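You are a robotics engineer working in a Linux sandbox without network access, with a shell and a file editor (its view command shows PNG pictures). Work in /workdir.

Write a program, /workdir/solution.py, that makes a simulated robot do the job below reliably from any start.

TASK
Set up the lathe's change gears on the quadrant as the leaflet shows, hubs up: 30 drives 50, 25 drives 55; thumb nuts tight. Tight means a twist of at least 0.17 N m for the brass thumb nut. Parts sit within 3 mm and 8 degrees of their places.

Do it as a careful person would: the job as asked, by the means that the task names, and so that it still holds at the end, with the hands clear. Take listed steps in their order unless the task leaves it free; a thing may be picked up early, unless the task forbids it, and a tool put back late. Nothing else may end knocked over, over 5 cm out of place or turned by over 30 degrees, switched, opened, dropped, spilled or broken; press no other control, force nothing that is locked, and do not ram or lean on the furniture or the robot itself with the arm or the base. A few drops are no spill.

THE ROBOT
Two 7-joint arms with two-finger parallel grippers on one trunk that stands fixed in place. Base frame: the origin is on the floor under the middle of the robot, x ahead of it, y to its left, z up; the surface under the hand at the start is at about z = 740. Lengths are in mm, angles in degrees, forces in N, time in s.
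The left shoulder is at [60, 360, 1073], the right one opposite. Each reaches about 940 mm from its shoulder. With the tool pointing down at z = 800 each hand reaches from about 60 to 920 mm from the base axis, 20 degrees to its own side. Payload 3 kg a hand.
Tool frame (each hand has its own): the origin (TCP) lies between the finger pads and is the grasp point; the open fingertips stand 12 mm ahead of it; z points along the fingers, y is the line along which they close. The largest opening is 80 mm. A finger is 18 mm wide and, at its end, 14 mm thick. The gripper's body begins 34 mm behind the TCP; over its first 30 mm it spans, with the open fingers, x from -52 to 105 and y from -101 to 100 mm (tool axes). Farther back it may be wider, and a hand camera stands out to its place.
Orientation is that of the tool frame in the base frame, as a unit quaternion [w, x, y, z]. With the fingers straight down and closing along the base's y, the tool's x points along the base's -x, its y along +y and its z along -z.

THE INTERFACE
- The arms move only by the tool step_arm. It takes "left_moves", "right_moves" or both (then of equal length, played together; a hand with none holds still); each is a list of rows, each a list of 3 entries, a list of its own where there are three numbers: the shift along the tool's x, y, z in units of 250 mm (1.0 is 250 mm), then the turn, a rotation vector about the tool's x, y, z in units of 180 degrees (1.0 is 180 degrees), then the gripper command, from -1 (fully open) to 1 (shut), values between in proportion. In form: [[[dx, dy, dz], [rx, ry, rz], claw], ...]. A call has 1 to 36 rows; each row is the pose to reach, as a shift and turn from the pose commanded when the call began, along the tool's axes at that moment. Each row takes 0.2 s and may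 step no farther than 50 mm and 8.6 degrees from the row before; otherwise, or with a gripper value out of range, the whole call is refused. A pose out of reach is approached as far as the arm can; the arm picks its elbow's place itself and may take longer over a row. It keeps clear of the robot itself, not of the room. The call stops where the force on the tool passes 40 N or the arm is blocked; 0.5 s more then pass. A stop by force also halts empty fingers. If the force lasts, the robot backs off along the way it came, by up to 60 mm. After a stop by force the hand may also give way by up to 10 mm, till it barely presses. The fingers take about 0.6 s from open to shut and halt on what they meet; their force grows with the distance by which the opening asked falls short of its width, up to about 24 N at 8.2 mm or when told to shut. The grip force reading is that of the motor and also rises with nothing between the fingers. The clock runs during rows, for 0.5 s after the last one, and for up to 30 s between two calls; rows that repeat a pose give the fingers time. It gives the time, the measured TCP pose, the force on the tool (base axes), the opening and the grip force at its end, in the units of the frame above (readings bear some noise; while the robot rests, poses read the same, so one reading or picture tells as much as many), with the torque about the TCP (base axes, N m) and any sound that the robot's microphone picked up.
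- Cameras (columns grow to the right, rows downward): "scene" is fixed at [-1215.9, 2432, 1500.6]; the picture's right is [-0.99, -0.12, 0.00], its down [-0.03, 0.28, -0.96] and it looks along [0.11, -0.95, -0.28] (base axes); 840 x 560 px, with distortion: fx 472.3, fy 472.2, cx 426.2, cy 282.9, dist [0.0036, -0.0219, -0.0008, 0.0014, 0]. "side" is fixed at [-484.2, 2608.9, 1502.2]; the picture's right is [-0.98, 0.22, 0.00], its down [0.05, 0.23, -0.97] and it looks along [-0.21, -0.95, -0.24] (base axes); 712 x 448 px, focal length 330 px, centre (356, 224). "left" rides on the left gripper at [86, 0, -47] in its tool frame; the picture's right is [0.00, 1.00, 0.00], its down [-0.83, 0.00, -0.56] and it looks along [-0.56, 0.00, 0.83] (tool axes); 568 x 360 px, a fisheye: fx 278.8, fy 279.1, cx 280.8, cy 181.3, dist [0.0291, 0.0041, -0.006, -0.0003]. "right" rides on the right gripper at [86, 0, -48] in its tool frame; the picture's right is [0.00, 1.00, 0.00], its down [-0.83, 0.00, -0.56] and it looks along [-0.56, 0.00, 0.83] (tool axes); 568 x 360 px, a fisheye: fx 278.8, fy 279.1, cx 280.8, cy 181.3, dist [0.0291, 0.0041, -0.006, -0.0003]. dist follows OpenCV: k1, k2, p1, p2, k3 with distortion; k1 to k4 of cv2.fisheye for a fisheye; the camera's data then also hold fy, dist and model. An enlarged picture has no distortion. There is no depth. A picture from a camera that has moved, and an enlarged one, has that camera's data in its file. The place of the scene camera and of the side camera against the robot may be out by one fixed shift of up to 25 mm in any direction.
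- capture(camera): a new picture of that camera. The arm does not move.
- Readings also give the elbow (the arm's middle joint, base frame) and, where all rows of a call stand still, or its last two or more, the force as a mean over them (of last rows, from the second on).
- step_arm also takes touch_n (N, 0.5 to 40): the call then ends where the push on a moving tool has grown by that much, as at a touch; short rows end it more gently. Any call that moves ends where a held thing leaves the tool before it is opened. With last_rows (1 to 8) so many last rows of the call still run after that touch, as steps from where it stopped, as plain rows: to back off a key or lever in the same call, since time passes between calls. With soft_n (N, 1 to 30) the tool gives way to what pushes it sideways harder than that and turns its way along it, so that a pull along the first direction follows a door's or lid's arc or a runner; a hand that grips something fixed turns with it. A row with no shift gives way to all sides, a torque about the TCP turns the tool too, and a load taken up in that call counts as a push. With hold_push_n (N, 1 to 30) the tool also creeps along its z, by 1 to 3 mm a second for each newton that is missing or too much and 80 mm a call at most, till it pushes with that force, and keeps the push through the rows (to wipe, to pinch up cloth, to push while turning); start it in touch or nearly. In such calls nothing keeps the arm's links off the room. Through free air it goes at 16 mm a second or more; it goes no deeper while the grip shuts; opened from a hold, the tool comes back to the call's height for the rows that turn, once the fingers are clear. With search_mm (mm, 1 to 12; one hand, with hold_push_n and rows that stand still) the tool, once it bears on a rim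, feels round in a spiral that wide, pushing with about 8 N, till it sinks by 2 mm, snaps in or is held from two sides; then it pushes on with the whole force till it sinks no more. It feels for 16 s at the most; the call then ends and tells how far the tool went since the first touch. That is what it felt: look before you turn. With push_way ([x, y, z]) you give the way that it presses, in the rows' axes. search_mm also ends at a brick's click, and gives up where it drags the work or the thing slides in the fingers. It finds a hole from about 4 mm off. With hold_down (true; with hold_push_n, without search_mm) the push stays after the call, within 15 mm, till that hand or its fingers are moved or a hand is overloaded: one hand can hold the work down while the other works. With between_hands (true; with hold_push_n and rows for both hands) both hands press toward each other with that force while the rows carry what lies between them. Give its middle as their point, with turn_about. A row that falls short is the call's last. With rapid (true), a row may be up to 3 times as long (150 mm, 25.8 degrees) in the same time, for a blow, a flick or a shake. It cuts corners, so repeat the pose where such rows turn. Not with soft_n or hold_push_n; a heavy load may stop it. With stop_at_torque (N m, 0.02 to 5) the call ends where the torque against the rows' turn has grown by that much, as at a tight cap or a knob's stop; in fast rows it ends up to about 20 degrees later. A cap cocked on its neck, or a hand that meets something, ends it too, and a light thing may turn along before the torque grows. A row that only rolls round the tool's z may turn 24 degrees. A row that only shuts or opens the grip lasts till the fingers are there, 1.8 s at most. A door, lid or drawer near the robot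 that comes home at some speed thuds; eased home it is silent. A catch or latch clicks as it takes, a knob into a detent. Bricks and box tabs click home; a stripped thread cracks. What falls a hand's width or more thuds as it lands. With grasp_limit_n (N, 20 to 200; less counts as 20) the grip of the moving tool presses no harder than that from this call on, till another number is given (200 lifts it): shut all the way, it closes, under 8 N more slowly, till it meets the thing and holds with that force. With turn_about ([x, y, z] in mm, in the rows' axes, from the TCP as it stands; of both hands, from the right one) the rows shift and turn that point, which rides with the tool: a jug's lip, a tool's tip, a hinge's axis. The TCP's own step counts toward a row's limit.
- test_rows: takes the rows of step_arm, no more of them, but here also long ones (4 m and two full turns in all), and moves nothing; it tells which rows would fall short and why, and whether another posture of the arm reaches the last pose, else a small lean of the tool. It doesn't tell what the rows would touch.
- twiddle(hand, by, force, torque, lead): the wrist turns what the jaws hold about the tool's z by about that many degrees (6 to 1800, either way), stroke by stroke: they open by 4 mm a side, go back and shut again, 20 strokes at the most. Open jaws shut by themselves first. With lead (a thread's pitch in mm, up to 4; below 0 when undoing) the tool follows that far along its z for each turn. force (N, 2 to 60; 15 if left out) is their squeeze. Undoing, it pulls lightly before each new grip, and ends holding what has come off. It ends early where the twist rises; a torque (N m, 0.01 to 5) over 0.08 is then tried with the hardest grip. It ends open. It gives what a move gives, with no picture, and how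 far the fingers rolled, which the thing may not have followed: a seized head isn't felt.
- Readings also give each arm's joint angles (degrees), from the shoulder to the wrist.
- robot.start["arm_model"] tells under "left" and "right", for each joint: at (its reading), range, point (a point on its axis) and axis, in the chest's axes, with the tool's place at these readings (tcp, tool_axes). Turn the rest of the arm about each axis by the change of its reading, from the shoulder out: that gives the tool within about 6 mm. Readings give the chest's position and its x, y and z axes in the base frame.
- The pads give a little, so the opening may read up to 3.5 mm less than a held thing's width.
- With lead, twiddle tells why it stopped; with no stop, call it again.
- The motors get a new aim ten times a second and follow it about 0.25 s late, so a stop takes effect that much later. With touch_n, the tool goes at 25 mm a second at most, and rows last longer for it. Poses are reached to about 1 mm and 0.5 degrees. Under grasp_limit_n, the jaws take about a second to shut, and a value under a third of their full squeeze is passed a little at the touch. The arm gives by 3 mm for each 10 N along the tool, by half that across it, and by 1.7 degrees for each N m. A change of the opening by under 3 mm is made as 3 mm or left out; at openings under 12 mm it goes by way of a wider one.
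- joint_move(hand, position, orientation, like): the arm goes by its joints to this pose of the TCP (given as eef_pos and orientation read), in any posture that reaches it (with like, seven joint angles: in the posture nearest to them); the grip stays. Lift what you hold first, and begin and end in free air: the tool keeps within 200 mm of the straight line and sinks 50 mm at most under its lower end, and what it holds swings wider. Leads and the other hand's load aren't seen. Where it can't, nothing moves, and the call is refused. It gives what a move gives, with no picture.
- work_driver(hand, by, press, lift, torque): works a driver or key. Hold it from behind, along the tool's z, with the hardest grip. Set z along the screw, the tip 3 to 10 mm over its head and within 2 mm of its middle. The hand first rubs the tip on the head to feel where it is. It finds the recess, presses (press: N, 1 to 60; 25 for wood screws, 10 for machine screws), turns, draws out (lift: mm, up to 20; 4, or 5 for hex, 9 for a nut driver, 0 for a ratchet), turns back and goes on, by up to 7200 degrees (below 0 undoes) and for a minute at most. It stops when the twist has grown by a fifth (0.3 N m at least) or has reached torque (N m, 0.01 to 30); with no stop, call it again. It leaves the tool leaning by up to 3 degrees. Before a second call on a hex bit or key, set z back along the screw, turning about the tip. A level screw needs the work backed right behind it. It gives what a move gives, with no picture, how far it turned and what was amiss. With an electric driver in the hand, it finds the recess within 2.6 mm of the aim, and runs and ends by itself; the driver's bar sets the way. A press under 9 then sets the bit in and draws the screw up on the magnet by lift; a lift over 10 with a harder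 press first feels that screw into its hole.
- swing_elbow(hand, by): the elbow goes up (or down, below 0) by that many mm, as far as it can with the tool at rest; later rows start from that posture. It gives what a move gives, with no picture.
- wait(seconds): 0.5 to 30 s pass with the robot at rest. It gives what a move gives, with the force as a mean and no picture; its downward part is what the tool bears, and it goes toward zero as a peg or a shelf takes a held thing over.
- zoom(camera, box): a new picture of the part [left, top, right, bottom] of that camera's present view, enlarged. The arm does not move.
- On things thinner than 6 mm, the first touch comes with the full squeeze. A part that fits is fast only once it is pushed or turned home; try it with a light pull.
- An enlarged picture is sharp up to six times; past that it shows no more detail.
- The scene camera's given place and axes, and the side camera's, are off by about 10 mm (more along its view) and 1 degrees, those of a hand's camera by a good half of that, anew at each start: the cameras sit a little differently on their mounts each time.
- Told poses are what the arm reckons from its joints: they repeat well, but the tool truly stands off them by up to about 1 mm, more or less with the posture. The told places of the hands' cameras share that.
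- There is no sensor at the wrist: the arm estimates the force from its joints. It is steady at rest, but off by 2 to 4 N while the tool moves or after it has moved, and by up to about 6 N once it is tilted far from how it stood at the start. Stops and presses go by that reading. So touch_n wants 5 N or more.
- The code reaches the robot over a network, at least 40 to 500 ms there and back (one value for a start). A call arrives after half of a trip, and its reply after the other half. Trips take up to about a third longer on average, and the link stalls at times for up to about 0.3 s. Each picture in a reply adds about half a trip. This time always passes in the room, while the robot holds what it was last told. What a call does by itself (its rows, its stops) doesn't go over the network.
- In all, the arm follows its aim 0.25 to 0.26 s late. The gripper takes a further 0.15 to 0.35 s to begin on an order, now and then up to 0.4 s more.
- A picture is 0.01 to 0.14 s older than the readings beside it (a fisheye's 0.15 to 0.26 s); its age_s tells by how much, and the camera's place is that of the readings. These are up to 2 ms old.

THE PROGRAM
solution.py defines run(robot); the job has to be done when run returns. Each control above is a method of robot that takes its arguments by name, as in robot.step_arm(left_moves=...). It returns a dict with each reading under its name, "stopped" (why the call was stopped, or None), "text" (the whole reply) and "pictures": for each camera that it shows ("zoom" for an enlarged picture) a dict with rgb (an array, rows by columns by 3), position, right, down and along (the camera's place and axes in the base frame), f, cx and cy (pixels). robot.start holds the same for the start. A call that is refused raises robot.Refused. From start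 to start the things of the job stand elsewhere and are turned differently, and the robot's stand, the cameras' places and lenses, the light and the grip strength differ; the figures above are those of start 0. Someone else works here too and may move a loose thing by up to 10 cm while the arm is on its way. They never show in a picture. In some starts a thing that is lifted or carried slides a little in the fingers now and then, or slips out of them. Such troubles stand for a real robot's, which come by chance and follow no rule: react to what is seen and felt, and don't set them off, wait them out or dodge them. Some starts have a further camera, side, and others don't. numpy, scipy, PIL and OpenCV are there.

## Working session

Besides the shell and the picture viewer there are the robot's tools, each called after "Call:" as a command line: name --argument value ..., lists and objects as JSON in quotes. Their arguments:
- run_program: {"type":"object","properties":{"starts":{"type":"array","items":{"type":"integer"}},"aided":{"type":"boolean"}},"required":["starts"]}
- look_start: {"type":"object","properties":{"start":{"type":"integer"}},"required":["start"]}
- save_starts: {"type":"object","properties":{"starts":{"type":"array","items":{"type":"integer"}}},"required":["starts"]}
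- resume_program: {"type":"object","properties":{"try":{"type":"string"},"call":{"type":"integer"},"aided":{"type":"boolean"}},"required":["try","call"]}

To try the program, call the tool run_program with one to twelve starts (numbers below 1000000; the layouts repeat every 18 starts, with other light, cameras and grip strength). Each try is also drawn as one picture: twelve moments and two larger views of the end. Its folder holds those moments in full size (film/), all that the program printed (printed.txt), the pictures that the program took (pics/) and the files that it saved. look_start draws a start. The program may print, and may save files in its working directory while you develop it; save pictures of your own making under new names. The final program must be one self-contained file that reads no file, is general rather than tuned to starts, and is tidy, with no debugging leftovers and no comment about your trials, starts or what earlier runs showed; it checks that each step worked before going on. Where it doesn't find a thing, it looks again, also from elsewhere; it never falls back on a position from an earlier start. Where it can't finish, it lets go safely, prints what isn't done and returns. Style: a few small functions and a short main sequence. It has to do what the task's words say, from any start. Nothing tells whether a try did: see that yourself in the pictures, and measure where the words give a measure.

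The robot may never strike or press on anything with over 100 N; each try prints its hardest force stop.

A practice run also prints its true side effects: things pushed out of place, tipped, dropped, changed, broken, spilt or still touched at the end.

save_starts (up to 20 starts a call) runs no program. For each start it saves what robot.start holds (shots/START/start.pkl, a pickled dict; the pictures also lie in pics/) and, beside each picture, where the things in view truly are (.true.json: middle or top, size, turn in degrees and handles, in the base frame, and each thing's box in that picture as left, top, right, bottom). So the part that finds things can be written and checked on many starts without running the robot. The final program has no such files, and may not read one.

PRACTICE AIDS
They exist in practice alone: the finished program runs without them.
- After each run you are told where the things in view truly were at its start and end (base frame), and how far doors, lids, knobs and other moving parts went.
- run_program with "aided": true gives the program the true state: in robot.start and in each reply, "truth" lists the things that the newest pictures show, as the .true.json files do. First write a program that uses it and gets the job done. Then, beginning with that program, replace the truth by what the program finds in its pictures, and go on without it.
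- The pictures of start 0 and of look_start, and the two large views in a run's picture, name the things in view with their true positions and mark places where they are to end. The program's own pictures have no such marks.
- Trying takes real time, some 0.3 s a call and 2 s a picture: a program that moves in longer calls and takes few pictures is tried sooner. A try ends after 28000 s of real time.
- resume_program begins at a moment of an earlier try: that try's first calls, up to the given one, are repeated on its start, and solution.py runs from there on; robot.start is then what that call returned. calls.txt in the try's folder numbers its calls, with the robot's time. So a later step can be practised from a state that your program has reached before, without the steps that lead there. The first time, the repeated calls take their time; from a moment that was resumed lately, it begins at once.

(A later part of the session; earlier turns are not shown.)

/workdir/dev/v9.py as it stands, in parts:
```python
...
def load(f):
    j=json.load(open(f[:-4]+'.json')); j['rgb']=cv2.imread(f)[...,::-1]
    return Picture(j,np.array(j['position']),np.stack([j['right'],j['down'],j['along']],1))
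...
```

```bash
cd /workdir; cat src/b_vision.py
```

```text
# ---------------------------------------------------------------- pictures and edges

class Picture:
    """A picture that is read at points in space, whatever its lens."""

    def __init__(self, raw, origin, axes):
        self.image = raw["rgb"].astype(np.float32)
        self.origin, self.axes = origin, axes
        self.focal = np.array([raw["f"], raw.get("fy", raw["f"])])
        self.centre = np.array([raw["cx"], raw["cy"]])
        self.fisheye = raw["dist"] if raw.get("model") == "fisheye" else None

    def project(self, points):
        local = (points - self.origin) @ self.axes
        if self.fisheye is None:
            return self.centre + self.focal * local[..., :2] / np.maximum(local[..., 2:], 1e-3)
        side = np.linalg.norm(local[..., :2], axis=-1, keepdims=True) + 1e-9
        theta = np.arctan2(side, local[..., 2:])
        bent = theta * (1 + sum(k * theta ** (2 * i + 2) for i, k in enumerate(self.fisheye)))
        return self.centre + self.focal * local[..., :2] * bent / side

    def shows(self, points):
        pixels = self.project(points)
        inside = np.all((pixels > 2) & (pixels < np.array(self.image.shape[1::-1]) - 3), axis=-1)
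        if self.fisheye is not None:
            inside &= unit(points - self.origin) @ self.axes[:, 2] > 0.53
        return inside

    def grain(self, point):
        """The size of a pixel at that point."""
        local = (point - self.origin) @ self.axes
        return (local[2] if self.fisheye is None else np.linalg.norm(local)) / self.focal[0]

    def colours(self, grid, blur=0.7):
        pixels = self.project(grid).astype(np.float32)
        image = cv2.GaussianBlur(self.image, (0, 0), blur)
        return cv2.remap(image, pixels[..., 0], pixels[..., 1], cv2.INTER_CUBIC,
                         borderMode=cv2.BORDER_REPLICATE).clip(0, 255)


def sweep(picture, things, reach, cell):
    """Slides each thing across the line of sight; gives them where they match the edges best, the best first."""
    centre = things[0].origin
    sight = unit(centre - picture.origin)
    plane = np.array(across(sight))
    depth = np.linalg.norm(centre - picture.origin)

    def flat(points):
        rays = points - picture.origin
        return (rays * depth / (rays @ sight)[:, None]) @ plane.T

    outlines = [thing.outline(picture) for thing in things]
    size = int(max(np.abs(flat(points)).max() for points, _ in outlines) / cell) + 2
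    margin = int(reach / cell)
    steps = np.arange(-size - margin, size + margin + 1) * cell
    grid = centre + steps[None, :, None] * plane[0] + steps[:, None, None] * plane[1]
    patch = np.sqrt(picture.colours(grid, max(0.7, 0.6 * cell / picture.grain(centre))) + 10)
    dx, dy = cv2.Sobel(patch, -1, 1, 0), cv2.Sobel(patch, -1, 0, 1)
    xx, yy, xy = (dx * dx).sum(-1), (dy * dy).sum(-1), (dx * dy).sum(-1)
    weight = picture.shows(grid) / (xx + yy + 4 * np.median(xx + yy) + 0.3)
    edges = cv2.GaussianBlur(np.dstack([(yy - xx) * weight, -2 * xy * weight]).astype(np.float32), (0, 0), 0.8)
    matches = []
    for thing, (points, tangents) in zip(things, outlines):
        at = flat(points)
        way = unit(flat(points + 0.01 * tangents) - at)
        cells = np.rint(at / cell).astype(int) + size
        template = np.zeros((2 * size + 1, 2 * size + 1, 2), np.float32)
        np.add.at(template, (cells[:, 1], cells[:, 0]),
                  np.stack([way[:, 0] ** 2 - way[:, 1] ** 2, 2 * way[:, 0] * way[:, 1]], -1))
        _, score, _, best = cv2.minMaxLoc(cv2.matchTemplate(edges, template, cv2.TM_CCORR))
        shift = (np.array(best) - margin) * cell @ plane
        matches.append((score / np.sqrt(len(points)), replace(thing, origin=thing.origin + shift)))
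    return [thing for _, thing in sorted(matches, key=lambda match: -match[0])]


def find_edges(picture, points, tangents, reach):
    """The edge beside each outline point, as the normal of its plane through the camera; zero where there is none."""
    grain = picture.grain(points.mean(0))
    normals = unit(np.cross(points - picture.origin, tangents))
    count = int(max(reach / grain, 1.5) * 3) + 1
    offsets = np.arange(-count, count + 1) * grain / 3
    line = points[:, None] + offsets[None, :, None] * normals[:, None]
    strip = np.concatenate([line + k * grain * tangents[:, None] for k in (-2, -1, 0, 1, 2)])
    profile = np.sqrt(picture.colours(strip) + 10).reshape(5, *line.shape).mean(0)
    slope = np.linalg.norm(np.gradient(profile, axis=1), axis=-1) * 3
    inner = slope[:, 1:-1]
    peaks = np.where((inner >= slope[:, :-2]) & (inner > slope[:, 2:]), inner, 0)
    best = (np.sqrt(peaks) * np.exp(-(offsets[1:-1] / offsets[-1]) ** 2)).argmax(1)
    rows = np.arange(len(points))
    found = (peaks[rows, best] > 0.12) & picture.shows(points)
    return unit(np.cross(line[rows, best + 1] - picture.origin, tangents)) * found[:, None]


def fit(picture, guess, slack, reaches):
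    """Lays a thing's outline on the picture's edges; gives it with the share of the outline that lies on them.

    Its shift and turn from the guess, in its own axes, are held loosely to within the slack.
    """
    change, slack = np.zeros(6), np.array(slack, float)
    grain = picture.grain(guess.origin)
    for reach in reaches:
        thing = guess.moved(change)
        points, tangents = thing.outline(picture)
        local = thing.local(points)
        normals = find_edges(picture, points, tangents, reach)
        scale = max(reach / 4, grain / 2)

        def gaps(trial):
            return ((guess.moved(trial).place(local) - picture.origin) * normals).sum(1)

        def misfit(trial):
            scaled = gaps(trial) / scale
            return np.r_[np.sign(scaled) * np.sqrt(np.log1p(scaled ** 2)), trial / slack]

        change = least_squares(misfit, change, x_scale=slack, max_nfev=12).x
    return guess.moved(change), np.mean(normals.any(1) & (np.abs(gaps(change)) < max(0.12, 0.8 * grain)))


def clarity(picture, thing):
    """How well the picture's shading changes across the outline rather than along it: up to 1."""
    points, tangents = thing.outline(picture)
    sight = unit(points - picture.origin)
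    normals = unit(np.cross(sight, tangents))
    steps = np.array([-1.5, 0, 1.5]) * max(picture.grain(thing.origin), 0.15)
    grid = np.stack([points + a * normals + 2 * b * np.cross(normals, sight) for a in steps for b in steps])
    patch = np.sqrt(picture.colours(grid) + 10).reshape(3, 3, -1, 3)
    over = ((patch[2] - patch[0]).mean(0) ** 2).sum(-1)
    along = ((patch[:, 2] - patch[:, 0]).mean(0) ** 2).sum(-1) / 4
    return np.mean((over - along) / (over + along + 0.06) * picture.shows(points))


# ---------------------------------------------------------------- the quadrant and the parts

SURE = 0.62  # the least match for a loose part


@dataclass(eq=False)
class Body:
    origin: np.ndarray
    axes: np.ndarray

    def place(self, local):
        return self.origin + np.asarray(local, float) @ self.axes.T

    def local(self, points):
        return (points - self.origin) @ self.axes

    def carry(self, thing):
        """A thing given in this body's frame, in the base frame."""
        return replace(thing, origin=self.place(thing.origin), axes=self.axes @ thing.axes)

    def adopt(self, thing):
        """A thing given in the base frame, in this body's frame."""
        return replace(thing, origin=self.local(thing.origin), axes=self.axes.T @ thing.axes)

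    def moved(self, change):
        return replace(self, origin=self.place(change[:3]), axes=self.axes @ turn(change[3:]))

    def outline(self, picture):
        """Points on the edges that this camera should see, and the edges' directions there."""
        points, tangents = (np.vstack(column) for column in zip(*self.edges(self.local(picture.origin))))
        return self.place(points), tangents @ self.axes.T


@dataclass(eq=False)
class Quadrant(Body):
    bare: bool = True

    def levelled(self):
        return replace(self, axes=turn([0, 0, heading(self.axes[:, 0])]))

    def stud(self, name, height=STUD_Z):
        return self.place([*STUDS[name], height])

    def edges(self, eye):
        """The labels' borders and the studs' ends; while the studs are bare, their collars too."""
        for middle in LABELS:
            for along, count in ((0, 6), (1, 20)):
                for side in (-1, 1):
                    edge = np.full((count, 2), float(side))
                    edge[:, along] = np.linspace(-0.85, 0.85, count)
                    yield np.c_[middle + edge * LABEL, np.zeros(count)], np.tile(np.eye(3)[along], (count, 1))
        for radius, height, count in [(STUD_FACE, STUD_Z, 12)] + [(COLLAR_RADIUS, COLLAR_Z, 24)] * self.bare:
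            for stud in STUDS.values():
                yield [*stud, height] + radius * spokes(UP, count), np.cross(UP, spokes(UP, count))


@dataclass(eq=False)
class Part(Body):
    """Its origin is the middle of its top face, and z its axis; a gear's x points at a tooth."""
    kind: Kind

    @property
    def axis(self):
        return self.axes[:, 2]

    @property
    def foot(self):
        return self.origin - self.kind.height * self.axis

    @property
    def fallen(self):
        return self.axis[2] < 0.4

    def turned(self):
        """The same part, with its other face taken for the top."""
        return replace(self, origin=self.foot, axes=self.axes * [1, -1, -1])

    def rims(self):
        """Points round its upper rims, and round its foot."""
        kind, out = self.kind, spokes(UP, 24)
        rings = [(kind.radius, 0), (kind.outer, kind.wall), (kind.outer, kind.height)]
        return self.place(np.vstack([radius * out - depth * UP for radius, depth in rings]))

    def underside(self):
        """The point under its middle that is as low as its lowest."""
        return np.r_[(self.origin + self.foot)[:2] / 2, self.rims()[:, 2].min()]

    def edges(self, eye):
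        kind, out = self.kind, spokes(UP, 40)
        rings = [(kind.radius - kind.bevel, 0, UP), (kind.radius, kind.bevel, out + UP),
                 (kind.bore + kind.bore_bevel, 0, UP), (kind.bore, kind.bore_bevel, UP - out),
                 (kind.radius, kind.wall, out)]
        for radius, depth, normal in rings:
            points = radius * out - depth * UP
            seen = (unit(eye - points) * unit(normal)).sum(1) > 0.1
            yield points[seen], np.cross(UP, out[seen])
        count = int(kind.wall * np.linalg.norm(unit(eye)[:2]) / 1.5)
        for side in (-1, 1):
            angle = np.arctan2(eye[1], eye[0]) + side * np.arccos(min(1, kind.radius / np.hypot(*eye[:2])))
            depths = (np.arange(count)[:, None] + 0.5) * kind.wall / max(count, 1)
            yield kind.radius * np.array([np.cos(angle), np.sin(angle), 0]) - depths * UP, np.tile(UP, (count, 1))


def fit_quadrant(picture, guess, reach, yaws=(0,)):
    """The quadrant near the guess, and the share of its outline that was seen."""
    sight = unit(guess.origin - picture.origin) @ guess.axes
    depths = (0, -5, 5, -10, 10, -15, 15) if len(yaws) == 1 and reach > 10 else (0,)
    trials = [guess.moved([*(depth * sight), 0, 0, yaw]) for yaw in yaws for depth in depths]
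    return fit(picture, sweep(picture, trials, reach, 1.0)[0], (5, 5, 8, 1, 1, 2), (2.5, 2, 1.5, 1, 0.7, 0.5))


def read_teeth(picture, gear):
    """The gear turned so that its x points at a tooth, and how clearly its number of teeth shows."""
    teeth = gear.kind.teeth
    out = spokes(UP, 12 * teeth)
    radii = MODULE * (teeth / 2 + np.array([-1.9, -0.6, -0.3, 0, 0.3]))
    rings = gear.place(radii[:, None, None] * out - gear.kind.wall * UP)
    colours = np.sqrt(picture.colours(rings) + 10)
    unlike_disc = np.tanh(np.linalg.norm(colours[1:] - colours[0], axis=-1)).mean(0)
    ripple = (unlike_disc - uniform_filter1d(unlike_disc, 12, mode="wrap")) * picture.shows(rings[-1])
    wave = -np.fft.rfft(ripple)[teeth] / len(ripple)
    return gear.moved([0, 0, 0, 0, 0, -np.angle(wave, deg=True) / teeth]), abs(wave) / (ripple.std() + 0.02)


def count_teeth(picture, part):
    """The part as the kind that its teeth show it to be, if it is a gear; None where they don't show."""
    if not part or not part.kind.teeth:
        return part
    gear, clearness = max((read_teeth(picture, replace(part, kind=kind)) for kind in GEARS.values()),
                          key=lambda reading: reading[1])
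    return gear if clearness > 0.15 else None


def looks_like(picture, part):
    """Whether it has its kind's colour: washers are dark, and only bronze and brass are warm, unless they glare."""
    face = part.place((part.kind.radius + part.kind.bore) / 2 * spokes(UP, 24) - UP)
    red, green, blue = np.median(picture.colours(face[None])[0], axis=0)
    if part.kind == WASHER and red + green + blue > 0.88 * np.median(picture.image.sum(-1)):
        return False
    return max(red, green) > 190 or (red > 1.45 * blue + 5) == (part.kind in (SPACER, NUT))


def fit_part(picture, guesses, slack):
    """The part that is seen at one of the guesses, or None; and how surely, up to 1."""
    fits = [fit(picture, guess, slack, (1.2, 0.8, 0.5, 0.3, 0.2)) for guess in guesses]
    part, match = max(((part, (share + clarity(picture, part)) / 2) for part, share in fits), key=lambda pair: pair[1])
    return (part, match) if match > 0.5 and looks_like(picture, part) else (None, 0.0)


def find_part(picture, guesses, reach):
    """As fit_part, for a part that is within that reach of a guess; the first guess is the likeliest."""
    trials = [guesses[0], *sweep(picture, guesses[:1], reach, 0.5), *sweep(picture, guesses, reach, 0.5)[:3]]
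    return fit_part(picture, trials, (3, 3, 6, 8, 8, 1))


def leanings(picture, spot, kind):
    """Guesses at a part that shows its face at that spot, however it leans, or that lies there on its side."""
    eye = picture.origin - spot
    leans = [turn(tilt * way) for tilt in range(0, 55, 9) for way in spokes(UP, max(1, round(tilt / 1.6)))]
    guesses = [Part(spot, axes, kind) for axes in leans if angle_between(axes[:, 2], eye) < 70]
    sides = [turn(90 * way) for way in spokes(UP, 48) if kind in (SPACER, NUT)]
    return guesses + [Part(spot + kind.height / 4 * axes[:, 2], axes, kind) for axes in sides if axes[:, 2] @ eye > 0]


def identify(picture, spot, wanted):
    """The part that is near that spot, or None; in doubt, it is taken for the wanted kind."""
    fits = [find_part(picture, leanings(picture, spot, kind), 10) for kind in (GEARS[40], SPACER, WASHER, NUT)]
    fits = [(count_teeth(picture, part), match + 0.05 * (part.kind == wanted)) for part, match in fits if match > SURE]
    return max((pair for pair in fits if pair[0]), key=lambda pair: pair[1], default=[None])[0]


def ground_grid(centre, half, height, cell):
    x, y = (np.arange(-h, h + cell / 2, cell) + c for c, h in zip(centre, half))
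    return np.stack([*np.meshgrid(x, y, indexing="ij"), np.full((len(x), len(y)), height)], -1)


def blue_spots(picture, count=3):
    """The bluest places on the bench: where the quadrant's painted arm may be."""
    grid = ground_grid((650, 0), (350, 600), BENCH_Z + 35, 3)
    red, green, blue = np.log(picture.colours(grid, 1.0) + 10).transpose(2, 0, 1)
    tint = np.minimum(2.5 * (blue - green), blue - red)
    tint = cv2.GaussianBlur(np.where(picture.shows(grid), tint, -0.5), (0, 0), 4)
    for _ in range(count):
        spot = grid[np.unravel_index(tint.argmax(), tint.shape)]
        yield spot
        tint[np.linalg.norm(grid - spot, axis=-1) < 90] = -1


def odd_spots(picture, grid, radius, least):
    """Spots that differ from all that lies at that radius round them, as bores and small parts do; clearest first."""
    middle, *around = (np.sqrt(picture.colours(grid + radius * way, 1.0) + 10) for way in [0, *spokes(UP, 12)])
    contrast = np.linalg.norm(around - middle, axis=-1).min(0) * picture.shows(grid)
    peaks = (contrast == maximum_filter(contrast, 15)) & (contrast > least)
    return grid[peaks][np.argsort(-contrast[peaks])]


def cloth(picture, grid):
    """Where something yellow lies that is too large for a part: the duster."""
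    red, green, blue = picture.colours(grid).transpose(2, 0, 1)
    yellow = (np.minimum(red, green) > 1.9 * blue) & picture.shows(grid)
    return binary_propagation(binary_erosion(yellow, np.ones((22, 22))), mask=yellow)
```

```bash
cd /workdir; ls runs/034_start13; cat runs/034_start13/elbow.txt | cut -c1-260; cat runs/034_start13/printed.txt | cut -c1-250 | head -50; cat dev/log.py
```

```text
calls.txt
elbow.txt
film
film.png
p291_fit.pkl
p297_fit.pkl
p304_fit.pkl
p306_fit.pkl
pics
printed.txt
solution.py
state288.pkl
289 step_arm [749.4, -369.7, 872.1] [319.2, -406.0, 1267.1] [-15.4, 39.4, 17.3, 93.0, -13.8, 49.9, 7.3] [450.2, 380.8, 999.4] [18.1, 380.8, 1395.9] [7.7, -22.1, -10.9, 152.9, -5.4, 49.1, 1.1]
290 step_arm [482.4, -153.4, 865.8] [180.1, -311.0, 1373.0] [27.7, 8.8, -8.6, 146.9, -75.4, 6.9, 93.7] [450.6, 380.9, 999.2] [18.9, 381.0, 1396.0] [7.7, -22.0, -10.9, 152.8, -5.4, 49.0, 1.1]
292 step_arm [474.2, -153.7, 866.4] [175.1, -313.1, 1375.0] [28.0, 7.9, -8.6, 147.9, -77.0, 6.9, 94.9] [450.6, 380.8, 999.2] [18.9, 381.0, 1396.0] [7.7, -22.0, -10.9, 152.8, -5.4, 49.0, 1.1]
293 step_arm [511.3, -153.3, 780.5] [275.0, -326.0, 1317.0] [4.0, 27.4, 13.7, 133.1, -105.9, 12.3, 118.5] [450.7, 380.5, 999.2] [18.9, 381.0, 1396.0] [7.7, -22.0, -10.8, 152.8, -5.4, 49.0, 1.1]
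294 step_arm [522.5, -153.0, 759.0] [297.0, -341.0, 1297.0] [-2.3, 32.8, 20.0, 130.1, -108.2, 16.8, 118.3] [450.6, 380.8, 999.2] [18.9, 381.0, 1396.0] [7.7, -22.0, -10.8, 152.8, -5.4, 49.0, 1.1]
295 step_arm [522.4, -153.0, 759.0] [297.0, -341.0, 1297.0] [-2.3, 32.8, 20.0, 130.1, -108.2, 16.8, 118.3] [450.6, 380.8, 999.2] [18.9, 381.0, 1396.0] [7.7, -22.0, -10.9, 152.8, -5.4, 49.0, 1.1]
296 step_arm [521.5, -152.6, 865.9] [213.0, -342.1, 1361.0] [-5.6, 14.1, 23.6, 140.7, -76.4, 12.7, 90.0] [450.6, 380.8, 999.2] [18.9, 381.0, 1396.0] [7.7, -22.0, -10.8, 152.8, -5.4, 49.0, 1.1]
298 step_arm [430.2, 74.7, 865.2] [263.9, -284.1, 1317.1] [5.0, 30.2, 44.8, 121.5, -33.3, 40.6, 72.2] [450.6, 380.8, 999.2] [18.9, 381.0, 1396.0] [7.7, -22.0, -10.8, 152.8, -5.4, 49.0, 1.1]
299 step_arm [429.7, 74.7, 770.3] [313.0, -265.0, 1256.0] [9.8, 43.7, 37.9, 116.4, -38.8, 37.2, 73.0] [450.5, 381.0, 999.1] [18.9, 381.0, 1396.0] [7.6, -22.0, -10.9, 152.8, -5.4, 49.0, 1.1]
300 step_arm [430.4, 74.9, 755.0] [318.1, -260.0, 1247.0] [11.1, 45.5, 36.2, 115.5, -39.7, 36.0, 73.9] [450.5, 380.9, 999.1] [18.9, 381.0, 1396.0] [7.6, -22.0, -10.9, 152.8, -5.4, 49.0, 1.1]
301 step_arm [430.4, 74.9, 755.0] [318.1, -260.0, 1247.0] [11.1, 45.5, 36.2, 115.5, -39.7, 36.0, 73.9] [450.5, 381.0, 999.1] [18.9, 381.0, 1396.0] [7.6, -22.0, -10.9, 152.8, -5.4, 49.0, 1.1]
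302 step_arm [430.6, 74.1, 865.6] [276.2, -292.2, 1308.0] [1.8, 33.0, 48.0, 119.3, -29.5, 44.6, 68.1] [450.5, 380.8, 999.1] [18.9, 381.0, 1396.0] [7.6, -22.0, -10.8, 152.8, -5.4, 49.0, 1.1]
303 step_arm [673.9, 9.8, 918.3] [331.0, -298.8, 1245.0] [2.0, 46.3, 39.1, 83.1, -31.3, 61.8, 47.3] [450.5, 381.0, 999.1] [18.9, 381.0, 1396.0] [7.6, -22.0, -10.9, 152.8, -5.4, 49.0, 1.1]
305 step_arm [675.6, 15.2, 917.6] [325.0, -283.1, 1246.9] [6.8, 45.0, 32.9, 81.9, -26.0, 60.9, 84.8] [450.4, 381.0, 999.1] [18.9, 381.0, 1396.0] [7.6, -22.0, -10.9, 152.8, -5.4, 49.0, 1.1]
307 step_arm [734.3, -290.8, 883.8] [315.0, -417.2, 1268.8] [-22.6, 40.3, 33.4, 96.0, -26.4, 51.6, 28.5] [451.0, 379.9, 999.7] [18.9, 381.0, 1396.0] [7.7, -22.0, -10.8, 152.7, -5.4, 49.1, 1.1]
308 step_arm [739.8, -315.9, 881.5] [314.8, -415.9, 1270.1] [-21.3, 39.9, 29.5, 95.2, -24.1, 51.2, 22.4] [450.9, 379.7, 999.9] [18.9, 381.0, 1396.0] [7.7, -22.0, -10.8, 152.7, -5.4, 49.1, 1.2]
[288 0s] == STEP thumb nut leadscrew
[291 907s]   fit thumb nut [ 523.19 -153.43  755.95] ax [-0.49  0.    0.87] ph -0.7 0.93
[294 913s] feel 1.0 [ 521.6  -153.43  758.75] off [0.9  0.43 0.25] F [-4.1, -0.5, -2.5]
[296 917s] picked right yaw 0 pitch -24 w 22.5 thumb nut [ 0.61 -0.42  3.07] ax [ 0.1 -0.  -1. ] ph -179.6
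[297 917s]   fit thumb nut [ 522.5  -152.55  862.61] ax [-0.48  0.    0.88] ph -0.7 0.84
[297 917s] hold thumb nut [0.42 0.06 3.41] ax [ 0.08  0.   -1.  ] ph -179.6 w 22.5
[297 917s] plan_place 0
Trying again: the thumb nut needs a better hold.
[297 917s] plan_place 0
[300 926s] feel 0.7 [430.19  74.95 754.37] off [ 0.21 -0.05  0.63] F [-2.1, -2.0, 1.1]
[302 929s] aside 0 5 thumb nut [429.49  75.   752.01] ax [-0.  0.  1.] ph -0.4
[304 932s]   fit None 0.0
[306 935s]   fit None 0.0
[306 935s] INSPECT leadscrew thumb nut None
[307 939s]    * step_arm right [734.3, -290.8, 883.8] [-0.1, -0.6, -0.7] 36.5 stopped in row 13 (right hand): the arm was blocked (forearm on something outside); the co ['the right forearm leant on something, up to 49 N']
Stopped the right hand met something on its way
[308 941s]    * step_arm right [739.8, -315.9, 881.5] [-0.8, -1.1, -0.9] 36.5 stopped in row 3 (right hand): the arm was blocked (forearm on something outside); the com ['the right forearm leant on something, up to 44 N']
Traceback (most recent call last):
  File "solution.py", line 1151, in run
    _S['n']=288; r=_R(robot); work(_restore(r,'eJyMvVmMpPeV5ccqLqK6ZzAtklooqWd6E0U2q3KPyNj3PeLbYs09q4qkmjLUUrekdrcMz9iA0TNugAYMdBmwB7ABP86j58WGF/QAhm3AnvG7Xwz41S8zhgEDY8MY33PO/f8jixIaJj6Evoz8YskkFb8895577r/9xn/wj19/jf98ePvyw7/78sMv3vjx8z/87OUXb/zosx/
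                              ~~~~^^^^^^^^^^^^^^^^^^^^^^^^^^^^^^^^^^^^^^^^^^^^^^^^^^^^^^^^^^^^^^^^^^^^^^^^^^^^^^^^^^^^^^^^^^^^^^^^^^^^^^^^^^^^^^^^^^^^^^^^^^^^^^^^^^^^^^^^^^^^^^^^^^^^^^^^^^^^^^^^^^^^^^^^^^^^^^^^^^^^^^^^^^^^^^^^^^^^^^^^^^^^^^^^^^^^^^^^
  File "solution.py", line 1144, in work
    bench.make_way_for(None)
    ~~~~~~~~~~~~~~~~~~^^^^^^
  File "solution.py", line 659, in make_way_for
    other.park()
    ~~~~~~~~~~^^
  File "solution.py", line 533, in park
    self.travel(np.array(PARKING[self.name]), 0, 0)
    ~~~~~~~~~~~^^^^^^^^^^^^^^^^^^^^^^^^^^^^^^^^^^^^
  File "solution.py", line 529, in travel
    self.move(position, yaw, pitch, within)
    ~~~~~~~~~^^^^^^^^^^^^^^^^^^^^^^^^^^^^^^
  File "solution.py", line 510, in move
    raise Setback(f"the {self.name} hand met something on its way")
<run_path>.Setback: the right hand met something on its way


import pickle, time, copy, functools
np.set_printoptions(suppress=True,precision=2,linewidth=220)
_G=globals(); _S={'n':0,'robot':None,'pics':0,'t':0}
def _p(*a): print(f"[{_S['n']} {_S['t']:.0f}s]",*a,flush=True)
def _pk(p,tag,extra=None):
    q=copy.copy(p); q.image=p.image.astype(np.uint8); _S['pics']+=1
    pickle.dump((q.__dict__,extra),open(f"p{_S['n']:03d}_{tag}.pkl",'wb'))
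def _pp(x): return None if x is None else f"{x.kind.name} {x.origin} ax {x.axis} ph {heading(x.axes[:,0]):.1f}"
def _wrap(name,after,owner=None):
    f=getattr(owner,name) if owner else _G[name]
    @functools.wraps(f)
    def g(*a,**k):
        r=f(*a,**k); after(r,*a,**k); return r
    if owner: setattr(owner,name,g)
    else: _G[name]=g
class _R:
    def __init__(s,r): s._r=r; s.start=r.start; s.Refused=r.Refused
    def __getattr__(s,n):
        f=getattr(s._r,n)
        def g(**k):
            o=f(**k); _S['n']+=1; _S['t']=o.get('time_s',_S['t']); _S['o']=o
            if 'right_elbow' in o: open('elbow.txt','a').write(f"{_S['n']} {n} {o['right_eef_pos']} {o['right_elbow']} {o['right_joint angles']} {o['left_eef_pos']} {o['left_elbow']} {o['left_joint angles']}\n")
            x=[l for l in o['text'].split('\n') if 'heard' in l or 'leant' in l or 'reach' in l]
            if o.get('stopped') or x or n=='twiddle':
                h='left' if 'left_moves' in k or k.get('hand')=='left' else 'right'
                _p('   *',n,h,o[h+'_eef_pos'],o[h+'_ft_force'],o[h+'_gripper_width'],(o.get('stopped') or '')[:90],x,*([k,o.get('fingers rolled')] if n=='twiddle' else []))
            return o
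        return g
_wrap('calibrate',lambda r,h,g:_p('cal',h.name,h.quadrant.origin,round(heading(h.quadrant.axes[:,0]),2)))
_last={}
def _fp(r,p,gs,reach=None):
    _last['share']=r[1]; _last['pic']=p; _last['g']=gs
    if not _last.get('ident'):
        _pk(p,'fit',([(g.origin,g.axes) for g in gs],gs[0].kind.name,reach,r[0] and (r[0].origin,r[0].axes))); _p('  fit',_pp(r[0]),round(r[1],2))
_wrap('fit_part',_fp)
_id=identify
def identify(p,spot,*a):
    _last['ident']=True; r=_id(p,spot,*a); _last['ident']=False
    _pk(p,'id',(spot,r and (r.origin,r.axes,r.kind.name)))
    _p('  id',spot,_pp(r)); return r
_wrap('pick',lambda h,*a:_p('picked',h.name,'yaw',round(h.yaw),'pitch',round(h.pitch),'w',h.width,_pp(h.held)))
_wrap('check_hold',lambda r,h:_p('hold',_pp(h.held),'w',h.width))
_wrap('plan_place',lambda r,*a:_p('plan_place',r))
_wrap('wring',lambda r,h,s:_p('wring',h.origin))
_wrap('sight_quadrant',lambda r,h:_p('sight',r.origin-h.quadrant.origin,round(heading(r.axes[:,0])-heading(h.quadrant.axes[:,0]),2)))
_wrap('feel_to',lambda r,h,pos,*a,**k:_p('feel',round(r,1),pos,'off',h.origin-pos,'F',_S['o'][h.name+'_ft_force']),Hand)
_wrap('inspect',lambda r,b,k,s:_p('INSPECT',s,k.name,r and b.busy.quadrant.adopt(r).foot-[*STUDS[s],b.seat(s)]))
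_mount=mount
def mount(bench,kind,stud):
    hs=[{k:v for k,v in h.__dict__.items() if k not in('robot','quadrant','held')} for h in bench.hands]
    P=lambda x:(x.origin,x.axes,x.kind.name)
    pickle.dump((hs,[(h.quadrant.origin,h.quadrant.axes) for h in bench.hands],[P(x) for x in bench.loose],{k:[P(x) for x in v] for k,v in bench.stacks.items()},bench.cloth),open(f"state{_S['n']:03d}.pkl",'wb'))
    _p('== STEP',kind.name,stud)
    return _mount(bench,kind,stud)
def _restore(robot,blob):
    import base64,zlib
    hs,qs,loose,stacks,cl=pickle.loads(zlib.decompress(base64.b64decode(blob)))
    K={k.name:k for k in (*GEARS.values(),SPACER,WASHER,NUT)}; P=lambda t:Part(t[0],t[1],K[t[2]])
    b=Bench.__new__(Bench); b.hands=[]
    for d,q in zip(hs,qs):
        h=Hand.__new__(Hand); h.__dict__.update(d); h.robot=robot; h.held=None; h.quadrant=Quadrant(*q,False); h.read(robot.start); b.hands.append(h)
    b.busy=b.hands[0]; b.loose=[P(t) for t in loose]; b.stacks={k:[P(t) for t in v] for k,v in stacks.items()}; b.cloth=cl
    return b
def work(bench):
    try:
        for kind, stud in STEPS[sum(map(len, bench.stacks.values())):]:
            mount(bench, kind, stud)
    except Setback as trouble:
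        print('Stopped',trouble)
    bench.make_way_for(None)
_wrap('set_aside',lambda r,b,h:_p('aside',round(h.yaw),round(h.pitch),_pp(b.loose[-1])))
_run=run
def run(robot):
    _run(_R(robot)); _p('END cpu',round(time.process_time()))
```

```bash
cd /workdir; ls runs/034_start13/film shots/13 shots/13/pics 2>/dev/null; cat dev/util.py; for s in 0 1 2 3 4 5 6 7 8 9 10 11 12 13 14 15 16 17; do python3 - $s <<'P'
import sys,json,glob
s=sys.argv[1]
f=glob.glob(f'shots/{s}/pics/*scene*.true.json')+glob.glob(f'shots/{s}/*scene*.true.json')
d=json.load(open(f[0]))
d=d if isinstance(d,list) else d.get('things',d)
q=[t for t in d if 'quadrant' in t.get('name','')]
c=json.load(open(f[0].replace('.true','')))
print(s,q[0].get('middle') if q else None,c.get('position'))
P
done
```

```text
runs/034_start13/film:
00_0s.png
01_26s.png
02_53s.png
03_95s.png
04_125s.png
05_159s.png
06_201s.png
07_256s.png
08_319s.png
09_557s.png
10_785s.png
11_941s.png

shots/13:
pics
start.pkl

shots/13/pics:
000_left.json
000_left.png
000_left.true.json
000_right.json
000_right.png
000_right.true.json
000_scene.json
000_scene.png
000_scene.true.json
000_side.json
000_side.png
000_side.true.json
import sys,pickle,glob,time,json
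sys.path.insert(0,'/workdir')
from core import *
np.set_printoptions(suppress=True,precision=2,linewidth=220)
def unpack(d):
    p=Picture.__new__(Picture); p.__dict__.update(d); p.image=p.image.astype(np.float32); return p
def tile(ims,out,cols=4,size=400,labels=None):
    h=int(size*ims[0].shape[0]/ims[0].shape[1])
    ims=[cv2.resize(np.clip(i,0,255).astype(np.uint8),(size,h),interpolation=cv2.INTER_AREA if i.shape[1]>size else cv2.INTER_CUBIC) for i in ims]
    ims=[i if i.ndim==3 else np.dstack([i]*3) for i in ims]
    if labels:
        for i,l in zip(ims,labels):
            for k,t in enumerate(str(l).split('\n')): cv2.putText(i,t,(3,14+14*k),0,0.42,(255,255,0),1,cv2.LINE_AA)
    while len(ims)%cols: ims.append(np.zeros_like(ims[0]))
    cv2.imwrite('/workdir/my/'+out,np.vstack([np.hstack(ims[i:i+cols]) for i in range(0,len(ims),cols)])[...,::-1])
def draw(p,pts,col=(255,0,0),im=None,r=1):
    im=p.image.astype(np.uint8).copy() if im is None else im
    for u in p.project(pts):
        if np.all(np.abs(u)<5000): cv2.circle(im,(int(u[0]*16),int(u[1]*16)),16*r,col,-1,cv2.LINE_AA,4)
    return im
0 None [-1215.9, 2432.0, 1500.6]
1 None [-1254.0, 2443.8, 1453.1]
2 None [-1393.8, 2477.5, 2100.5]
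3 None [-828.2, 2355.5, 2000.0]
4 None [-1049.9, 2753.9, 1604.4]
5 None [-1388.5, 2495.6, 2078.7]
6 None [628.4, 2427.5, 2093.1]
7 None [-1226.2, 2061.8, 2196.0]
8 None [-816.5, 2682.8, 2123.9]
9 None [-1019.9, 2784.3, 1842.7]
10 None [-1501.5, 2723.6, 1348.3]
11 None [-658.8, 2686.9, 2155.0]
12 None [-1199.5, 2410.3, 2232.6]
13 None [-1174.8, 2557.5, 2182.6]
14 None [-1359.8, 2512.8, 2122.7]
15 None [-1226.3, 2563.0, 2138.2]
16 None [-1255.6, 2448.1, 2188.9]
17 None [-971.9, 2847.3, 1728.7]
```

View /workdir/runs/034_start13/film.png

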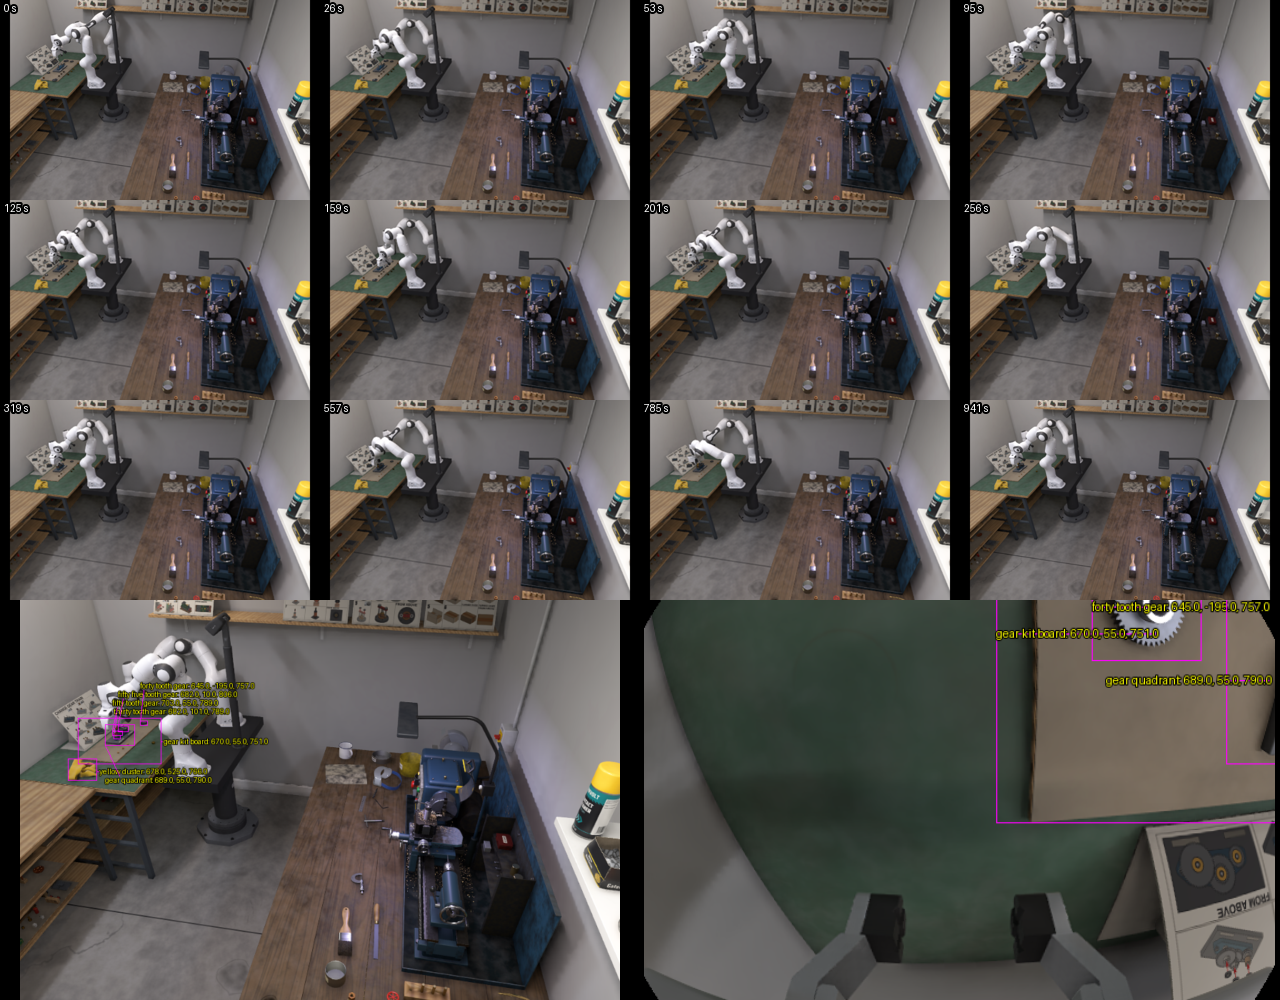

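```bash
cd /workdir; head -c 600 shots/13/pics/000_scene.true.json; echo; python3 - <<'P'
import json,glob,cv2,numpy as np
for s in range(18):
    d=json.load(open(f'shots/{s}/pics/000_scene.true.json'))
    L=d if isinstance(d,list) else list(d.values())[0]
    q=[t for t in L if 'quadrant' in json.dumps(t)] if isinstance(L,list) else None
    print(s,str(q)[:120], bool(glob.glob(f'shots/{s}/pics/000_side.png')))
ims=[]
for c in('scene','side'):
    im=cv2.imread(f'shots/13/pics/000_{c}.png'); print(im.shape); ims.append(im)
cv2.imwrite('my/a.png',cv2.resize(ims[0][0:200,180:720],None,fx=2.6,fy=2.6,interpolation=cv2.INTER_CUBIC))
cv2.imwrite('my/b.png',cv2.resize(ims[1],None,fx=2,fy=2,interpolation=cv2.INTER_CUBIC))
P
```

```text
{"time_s": 0.0, "things": [{"name": "twenty five tooth gear", "centre": [713.0, -89.0, 757.0], "size": [34.0, 34.0, 17.0], "yaw": -18.0, "tilt": 0, "foot_top_z": [749.0, 766.0], "box": [147, 176, 155, 181]}, {"name": "thirty tooth gear", "centre": [774.0, 201.0, 757.0], "size": [40.0, 40.0, 17.0], "yaw": -138.0, "tilt": 0, "foot_top_z": [749.0, 766.0], "box": [104, 201, 113, 207]}, {"name": "fifty tooth gear", "centre": [586.0, 360.0, 757.0], "size": [65.0, 65.0, 17.0], "yaw": 128.0, "tilt": 0, "foot_top_z": [749.0, 766.0], "box": [118, 220, 133, 228]}, {"name": "fifty five tooth gear", "centr
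0 None True
1 None True
2 None True
3 None True
4 None True
5 None True
6 None True
7 None True
8 None True
9 None True
10 None True
11 None True
12 None True
13 None True
14 None True
15 None True
16 None True
17 None True
(560, 840, 3)
(448, 712, 3)
```

View /workdir/my/a.png

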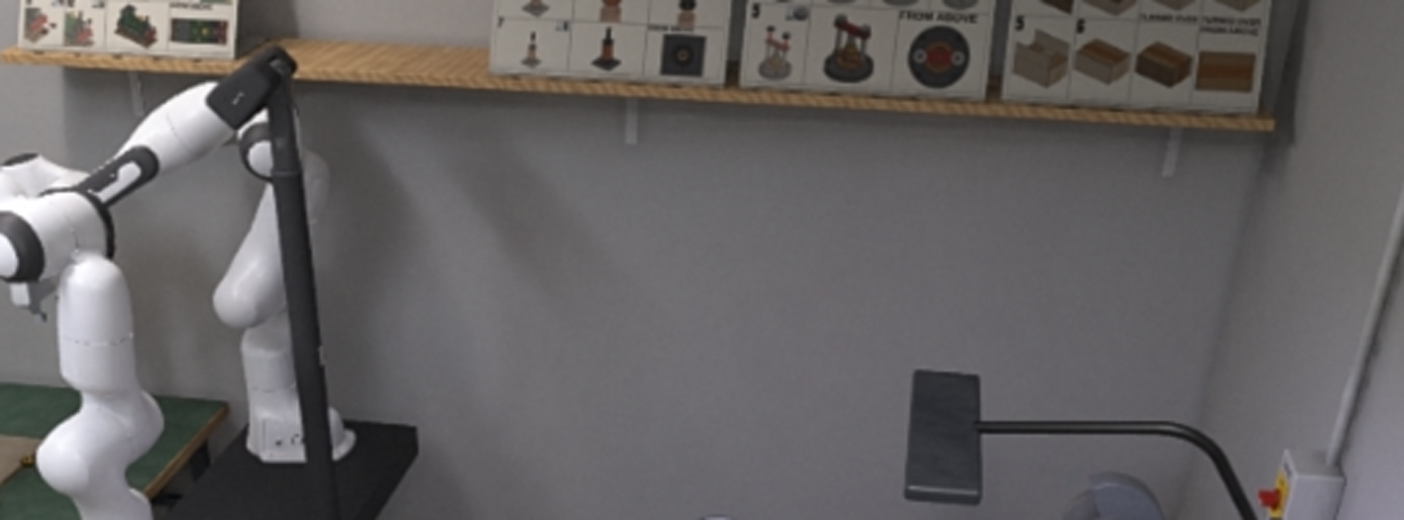

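View /workdir/my/b.png

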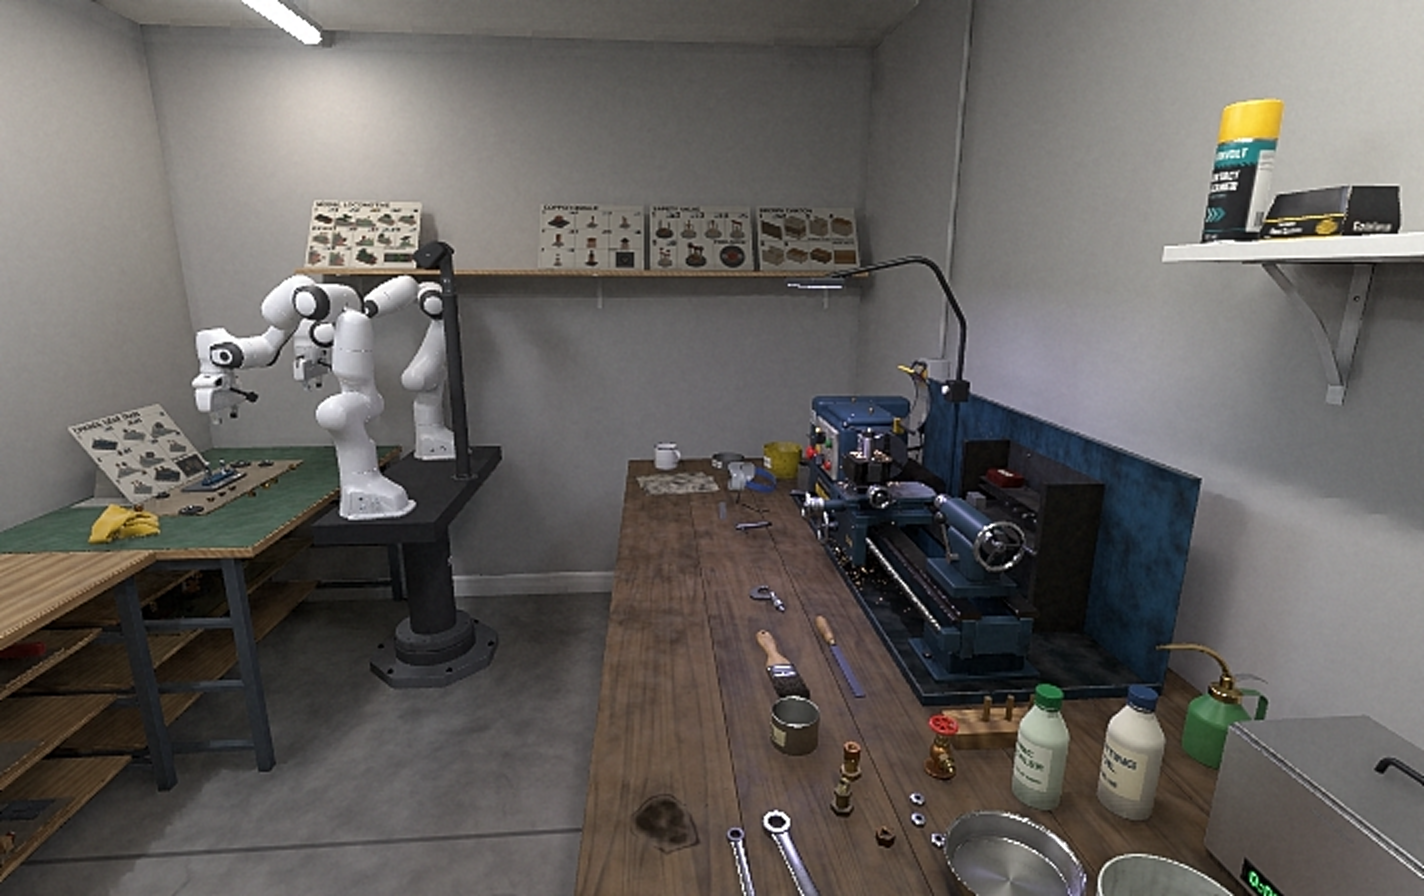

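```bash
cd /workdir; cat shots/13/pics/000_scene.json; echo; cat shots/13/pics/000_side.json; echo; python3 - <<'P'
import json,pickle,numpy as np
for s in range(18):
    d=json.load(open(f'shots/{s}/pics/000_scene.true.json'))
    q=[t for t in d['things'] if 'quadrant' in t['name']]
    c=json.load(open(f'shots/{s}/pics/000_side.json'))
    st=pickle.load(open(f'shots/{s}/start.pkl','rb'))
    print(s,q[0]['centre'] if q else None,c['position'],st['right_eef_pos'],st['right_elbow'],st['right_joint angles'])
print(st['arm_model']['right'])
P
```

```text
{"position": [-1174.8, 2557.5, 2182.6], "right": [-0.9872, -0.1593, 0.0], "down": [-0.0918, 0.569, -0.8172], "along": [0.1302, -0.8068, -0.5763], "f": 607.1, "cx": 426.2, "cy": 282.9, "fy": 606.9, "dist": [0.0036, -0.0219, -0.0008, 0.0014, 0], "model": "radial", "age_s": 0.115}
{"position": [-878.4, 2563.6, 1494.2], "right": [-0.9963, 0.0863, 0.0], "down": [0.02, 0.2312, -0.9727], "along": [-0.0839, -0.9691, -0.232], "f": 347.0, "cx": 356.0, "cy": 224.0, "age_s": 0.127}
0 [740.0, 55.0, 790.0] [-484.2, 2608.9, 1502.2] [434.1, -216.8, 1064.8] [-19.9, -312.0, 1386.1] [-7.7, -28.4, 26.8, 145.2, 14.1, 61.4, 9.3]
1 [690.0, 55.0, 790.0] [-510.2, 2952.2, 1537.8] [383.8, -145.8, 1065.3] [-36.9, -342.1, 1383.9] [8.5, -30.2, 23.3, 147.2, 13.0, 61.6, 22.6]
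2 [740.0, 55.0, 790.0] [-1116.9, 2851.2, 1471.6] [601.6, -293.4, 1005.2] [163.0, -348.0, 1383.2] [5.2, 3.9, 1.8, 123.9, -0.1, 52.2, 7.0]
3 [690.0, 55.0, 790.0] [-1640.8, 2657.7, 1428.8] [431.0, -222.2, 1050.2] [-16.0, -324.9, 1388.9] [-3.0, -27.4, 22.3, 147.6, 11.9, 58.4, 10.7]
4 [690.0, -45.0, 790.0] [467.3, 2172.4, 1722.2] [549.9, -308.2, 1034.2] [102.9, -352.9, 1397.1] [2.8, -6.9, 3.2, 132.4, 0.5, 54.5, 5.7]
5 [740.0, 55.0, 790.0] [-1221.5, 2442.4, 1420.3] [490.4, -203.7, 995.8] [85.9, -344.8, 1397.8] [14.3, -9.5, 5.6, 141.4, 1.3, 48.1, 19.0]
6 [690.0, 55.0, 790.0] [-707.1, 2862.0, 1787.2] [426.8, -230.0, 1039.8] [-17.8, -322.9, 1388.0] [-4.0, -28.0, 22.7, 149.7, 12.6, 57.0, 9.3]
7 [690.0, 55.0, 790.0] [-692.1, 2961.9, 1489.1] [660.6, -228.7, 1065.2] [202.9, -333.0, 1364.9] [7.8, 11.8, 4.8, 104.1, -1.1, 64.2, 13.0]
8 [690.0, 55.0, 790.0] [-1478.9, 2303.4, 1504.0] [624.6, -307.5, 1025.3] [174.1, -349.9, 1378.8] [4.0, 5.8, 1.3, 118.2, -0.2, 55.9, 5.4]
9 [690.0, 55.0, 790.0] [470.7, 2281.3, 1712.2] [639.5, -193.4, 1082.4] [187.0, -327.1, 1372.0] [11.9, 9.0, 4.4, 105.3, -0.7, 65.7, 16.5]
10 [740.0, 55.0, 790.0] [-1517.6, 2373.0, 2158.0] [629.2, -189.4, 1016.3] [197.1, -323.1, 1366.9] [12.6, 11.0, 4.2, 112.7, -0.9, 56.4, 17.3]
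11 [690.0, 55.0, 790.0] [-1163.1, 2795.2, 1678.4] [573.6, -174.6, 1036.6] [147.0, -329.0, 1386.0] [15.3, 1.7, 4.6, 121.7, -0.2, 56.6, 19.9]
12 [690.0, -45.0, 790.0] [-1463.6, 2639.3, 1463.1] [423.2, -302.7, 1097.8] [-45.8, -360.1, 1382.0] [3.5, -33.6, 4.8, 146.9, 2.9, 66.6, 6.4]
13 [690.0, 55.0, 790.0] [-878.4, 2563.6, 1494.2] [436.4, -211.8, 1059.3] [-14.0, -312.8, 1388.1] [-7.3, -27.2, 27.1, 145.2, 13.9, 60.2, 10.1]
14 [690.0, 55.0, 790.0] [-768.7, 2871.6, 1744.8] [495.8, -156.6, 996.5] [105.0, -336.0, 1395.8] [20.1, -5.7, 4.9, 137.1, 0.7, 48.7, 24.6]
15 [690.0, 55.0, 790.0] [-1424.6, 2371.5, 1404.6] [494.5, -175.2, 1017.7] [83.2, -332.0, 1398.1] [4.1, -9.5, 18.7, 137.3, 3.9, 51.8, 20.1]
16 [740.0, 5.0, 790.0] [-495.7, 2797.2, 1870.9] [575.7, -196.2, 1072.7] [133.0, -336.1, 1390.8] [13.4, -1.1, 4.2, 119.6, 0.1, 61.5, 17.5]
17 [690.0, 55.0, 790.0] [507.7, 2245.4, 1772.0] [643.5, -224.9, 1002.9] [207.1, -331.1, 1364.1] [8.5, 12.6, 4.7, 112.6, -1.2, 54.8, 13.8]
{'at': [8.51, 12.58, 4.74, 112.6, -1.23, 54.82, 13.8], 'range': [[-164.0, 164.0], [-99.0, 99.0], [-164.0, 164.0], [6.0, 174.0], [-164.0, 164.0], [-33.0, 179.0], [-209.0, 119.0]], 'point': [[60.0, -360.0, 0.0], [60.0, -360.0, 0.0], [128.1, -349.8, 308.4], [206.4, -331.2, 290.5], [557.8, -246.3, 137.0], [557.8, -246.3, 137.0], [643.4, -225.2, 30.1]], 'axis': [[0.0, 0.0, 1.0], [-0.148, 0.989, 0.0], [0.2154, 0.0322, 0.976], [-0.2273, 0.9737, 0.018], [0.794, 0.196, -0.5755], [-0.2394, 0.9709, 0.0004], [0.0007, 0.0006, -1.0]], 'slides': [False, False, False, False, False, False, False], 'tcp': [643.4, -225.1, -69.9], 'tool_axes': [[-1.0, -0.0009, -0.0007], [-0.0009, 1.0, 0.0006], [0.0007, 0.0006, -1.0]]}
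```

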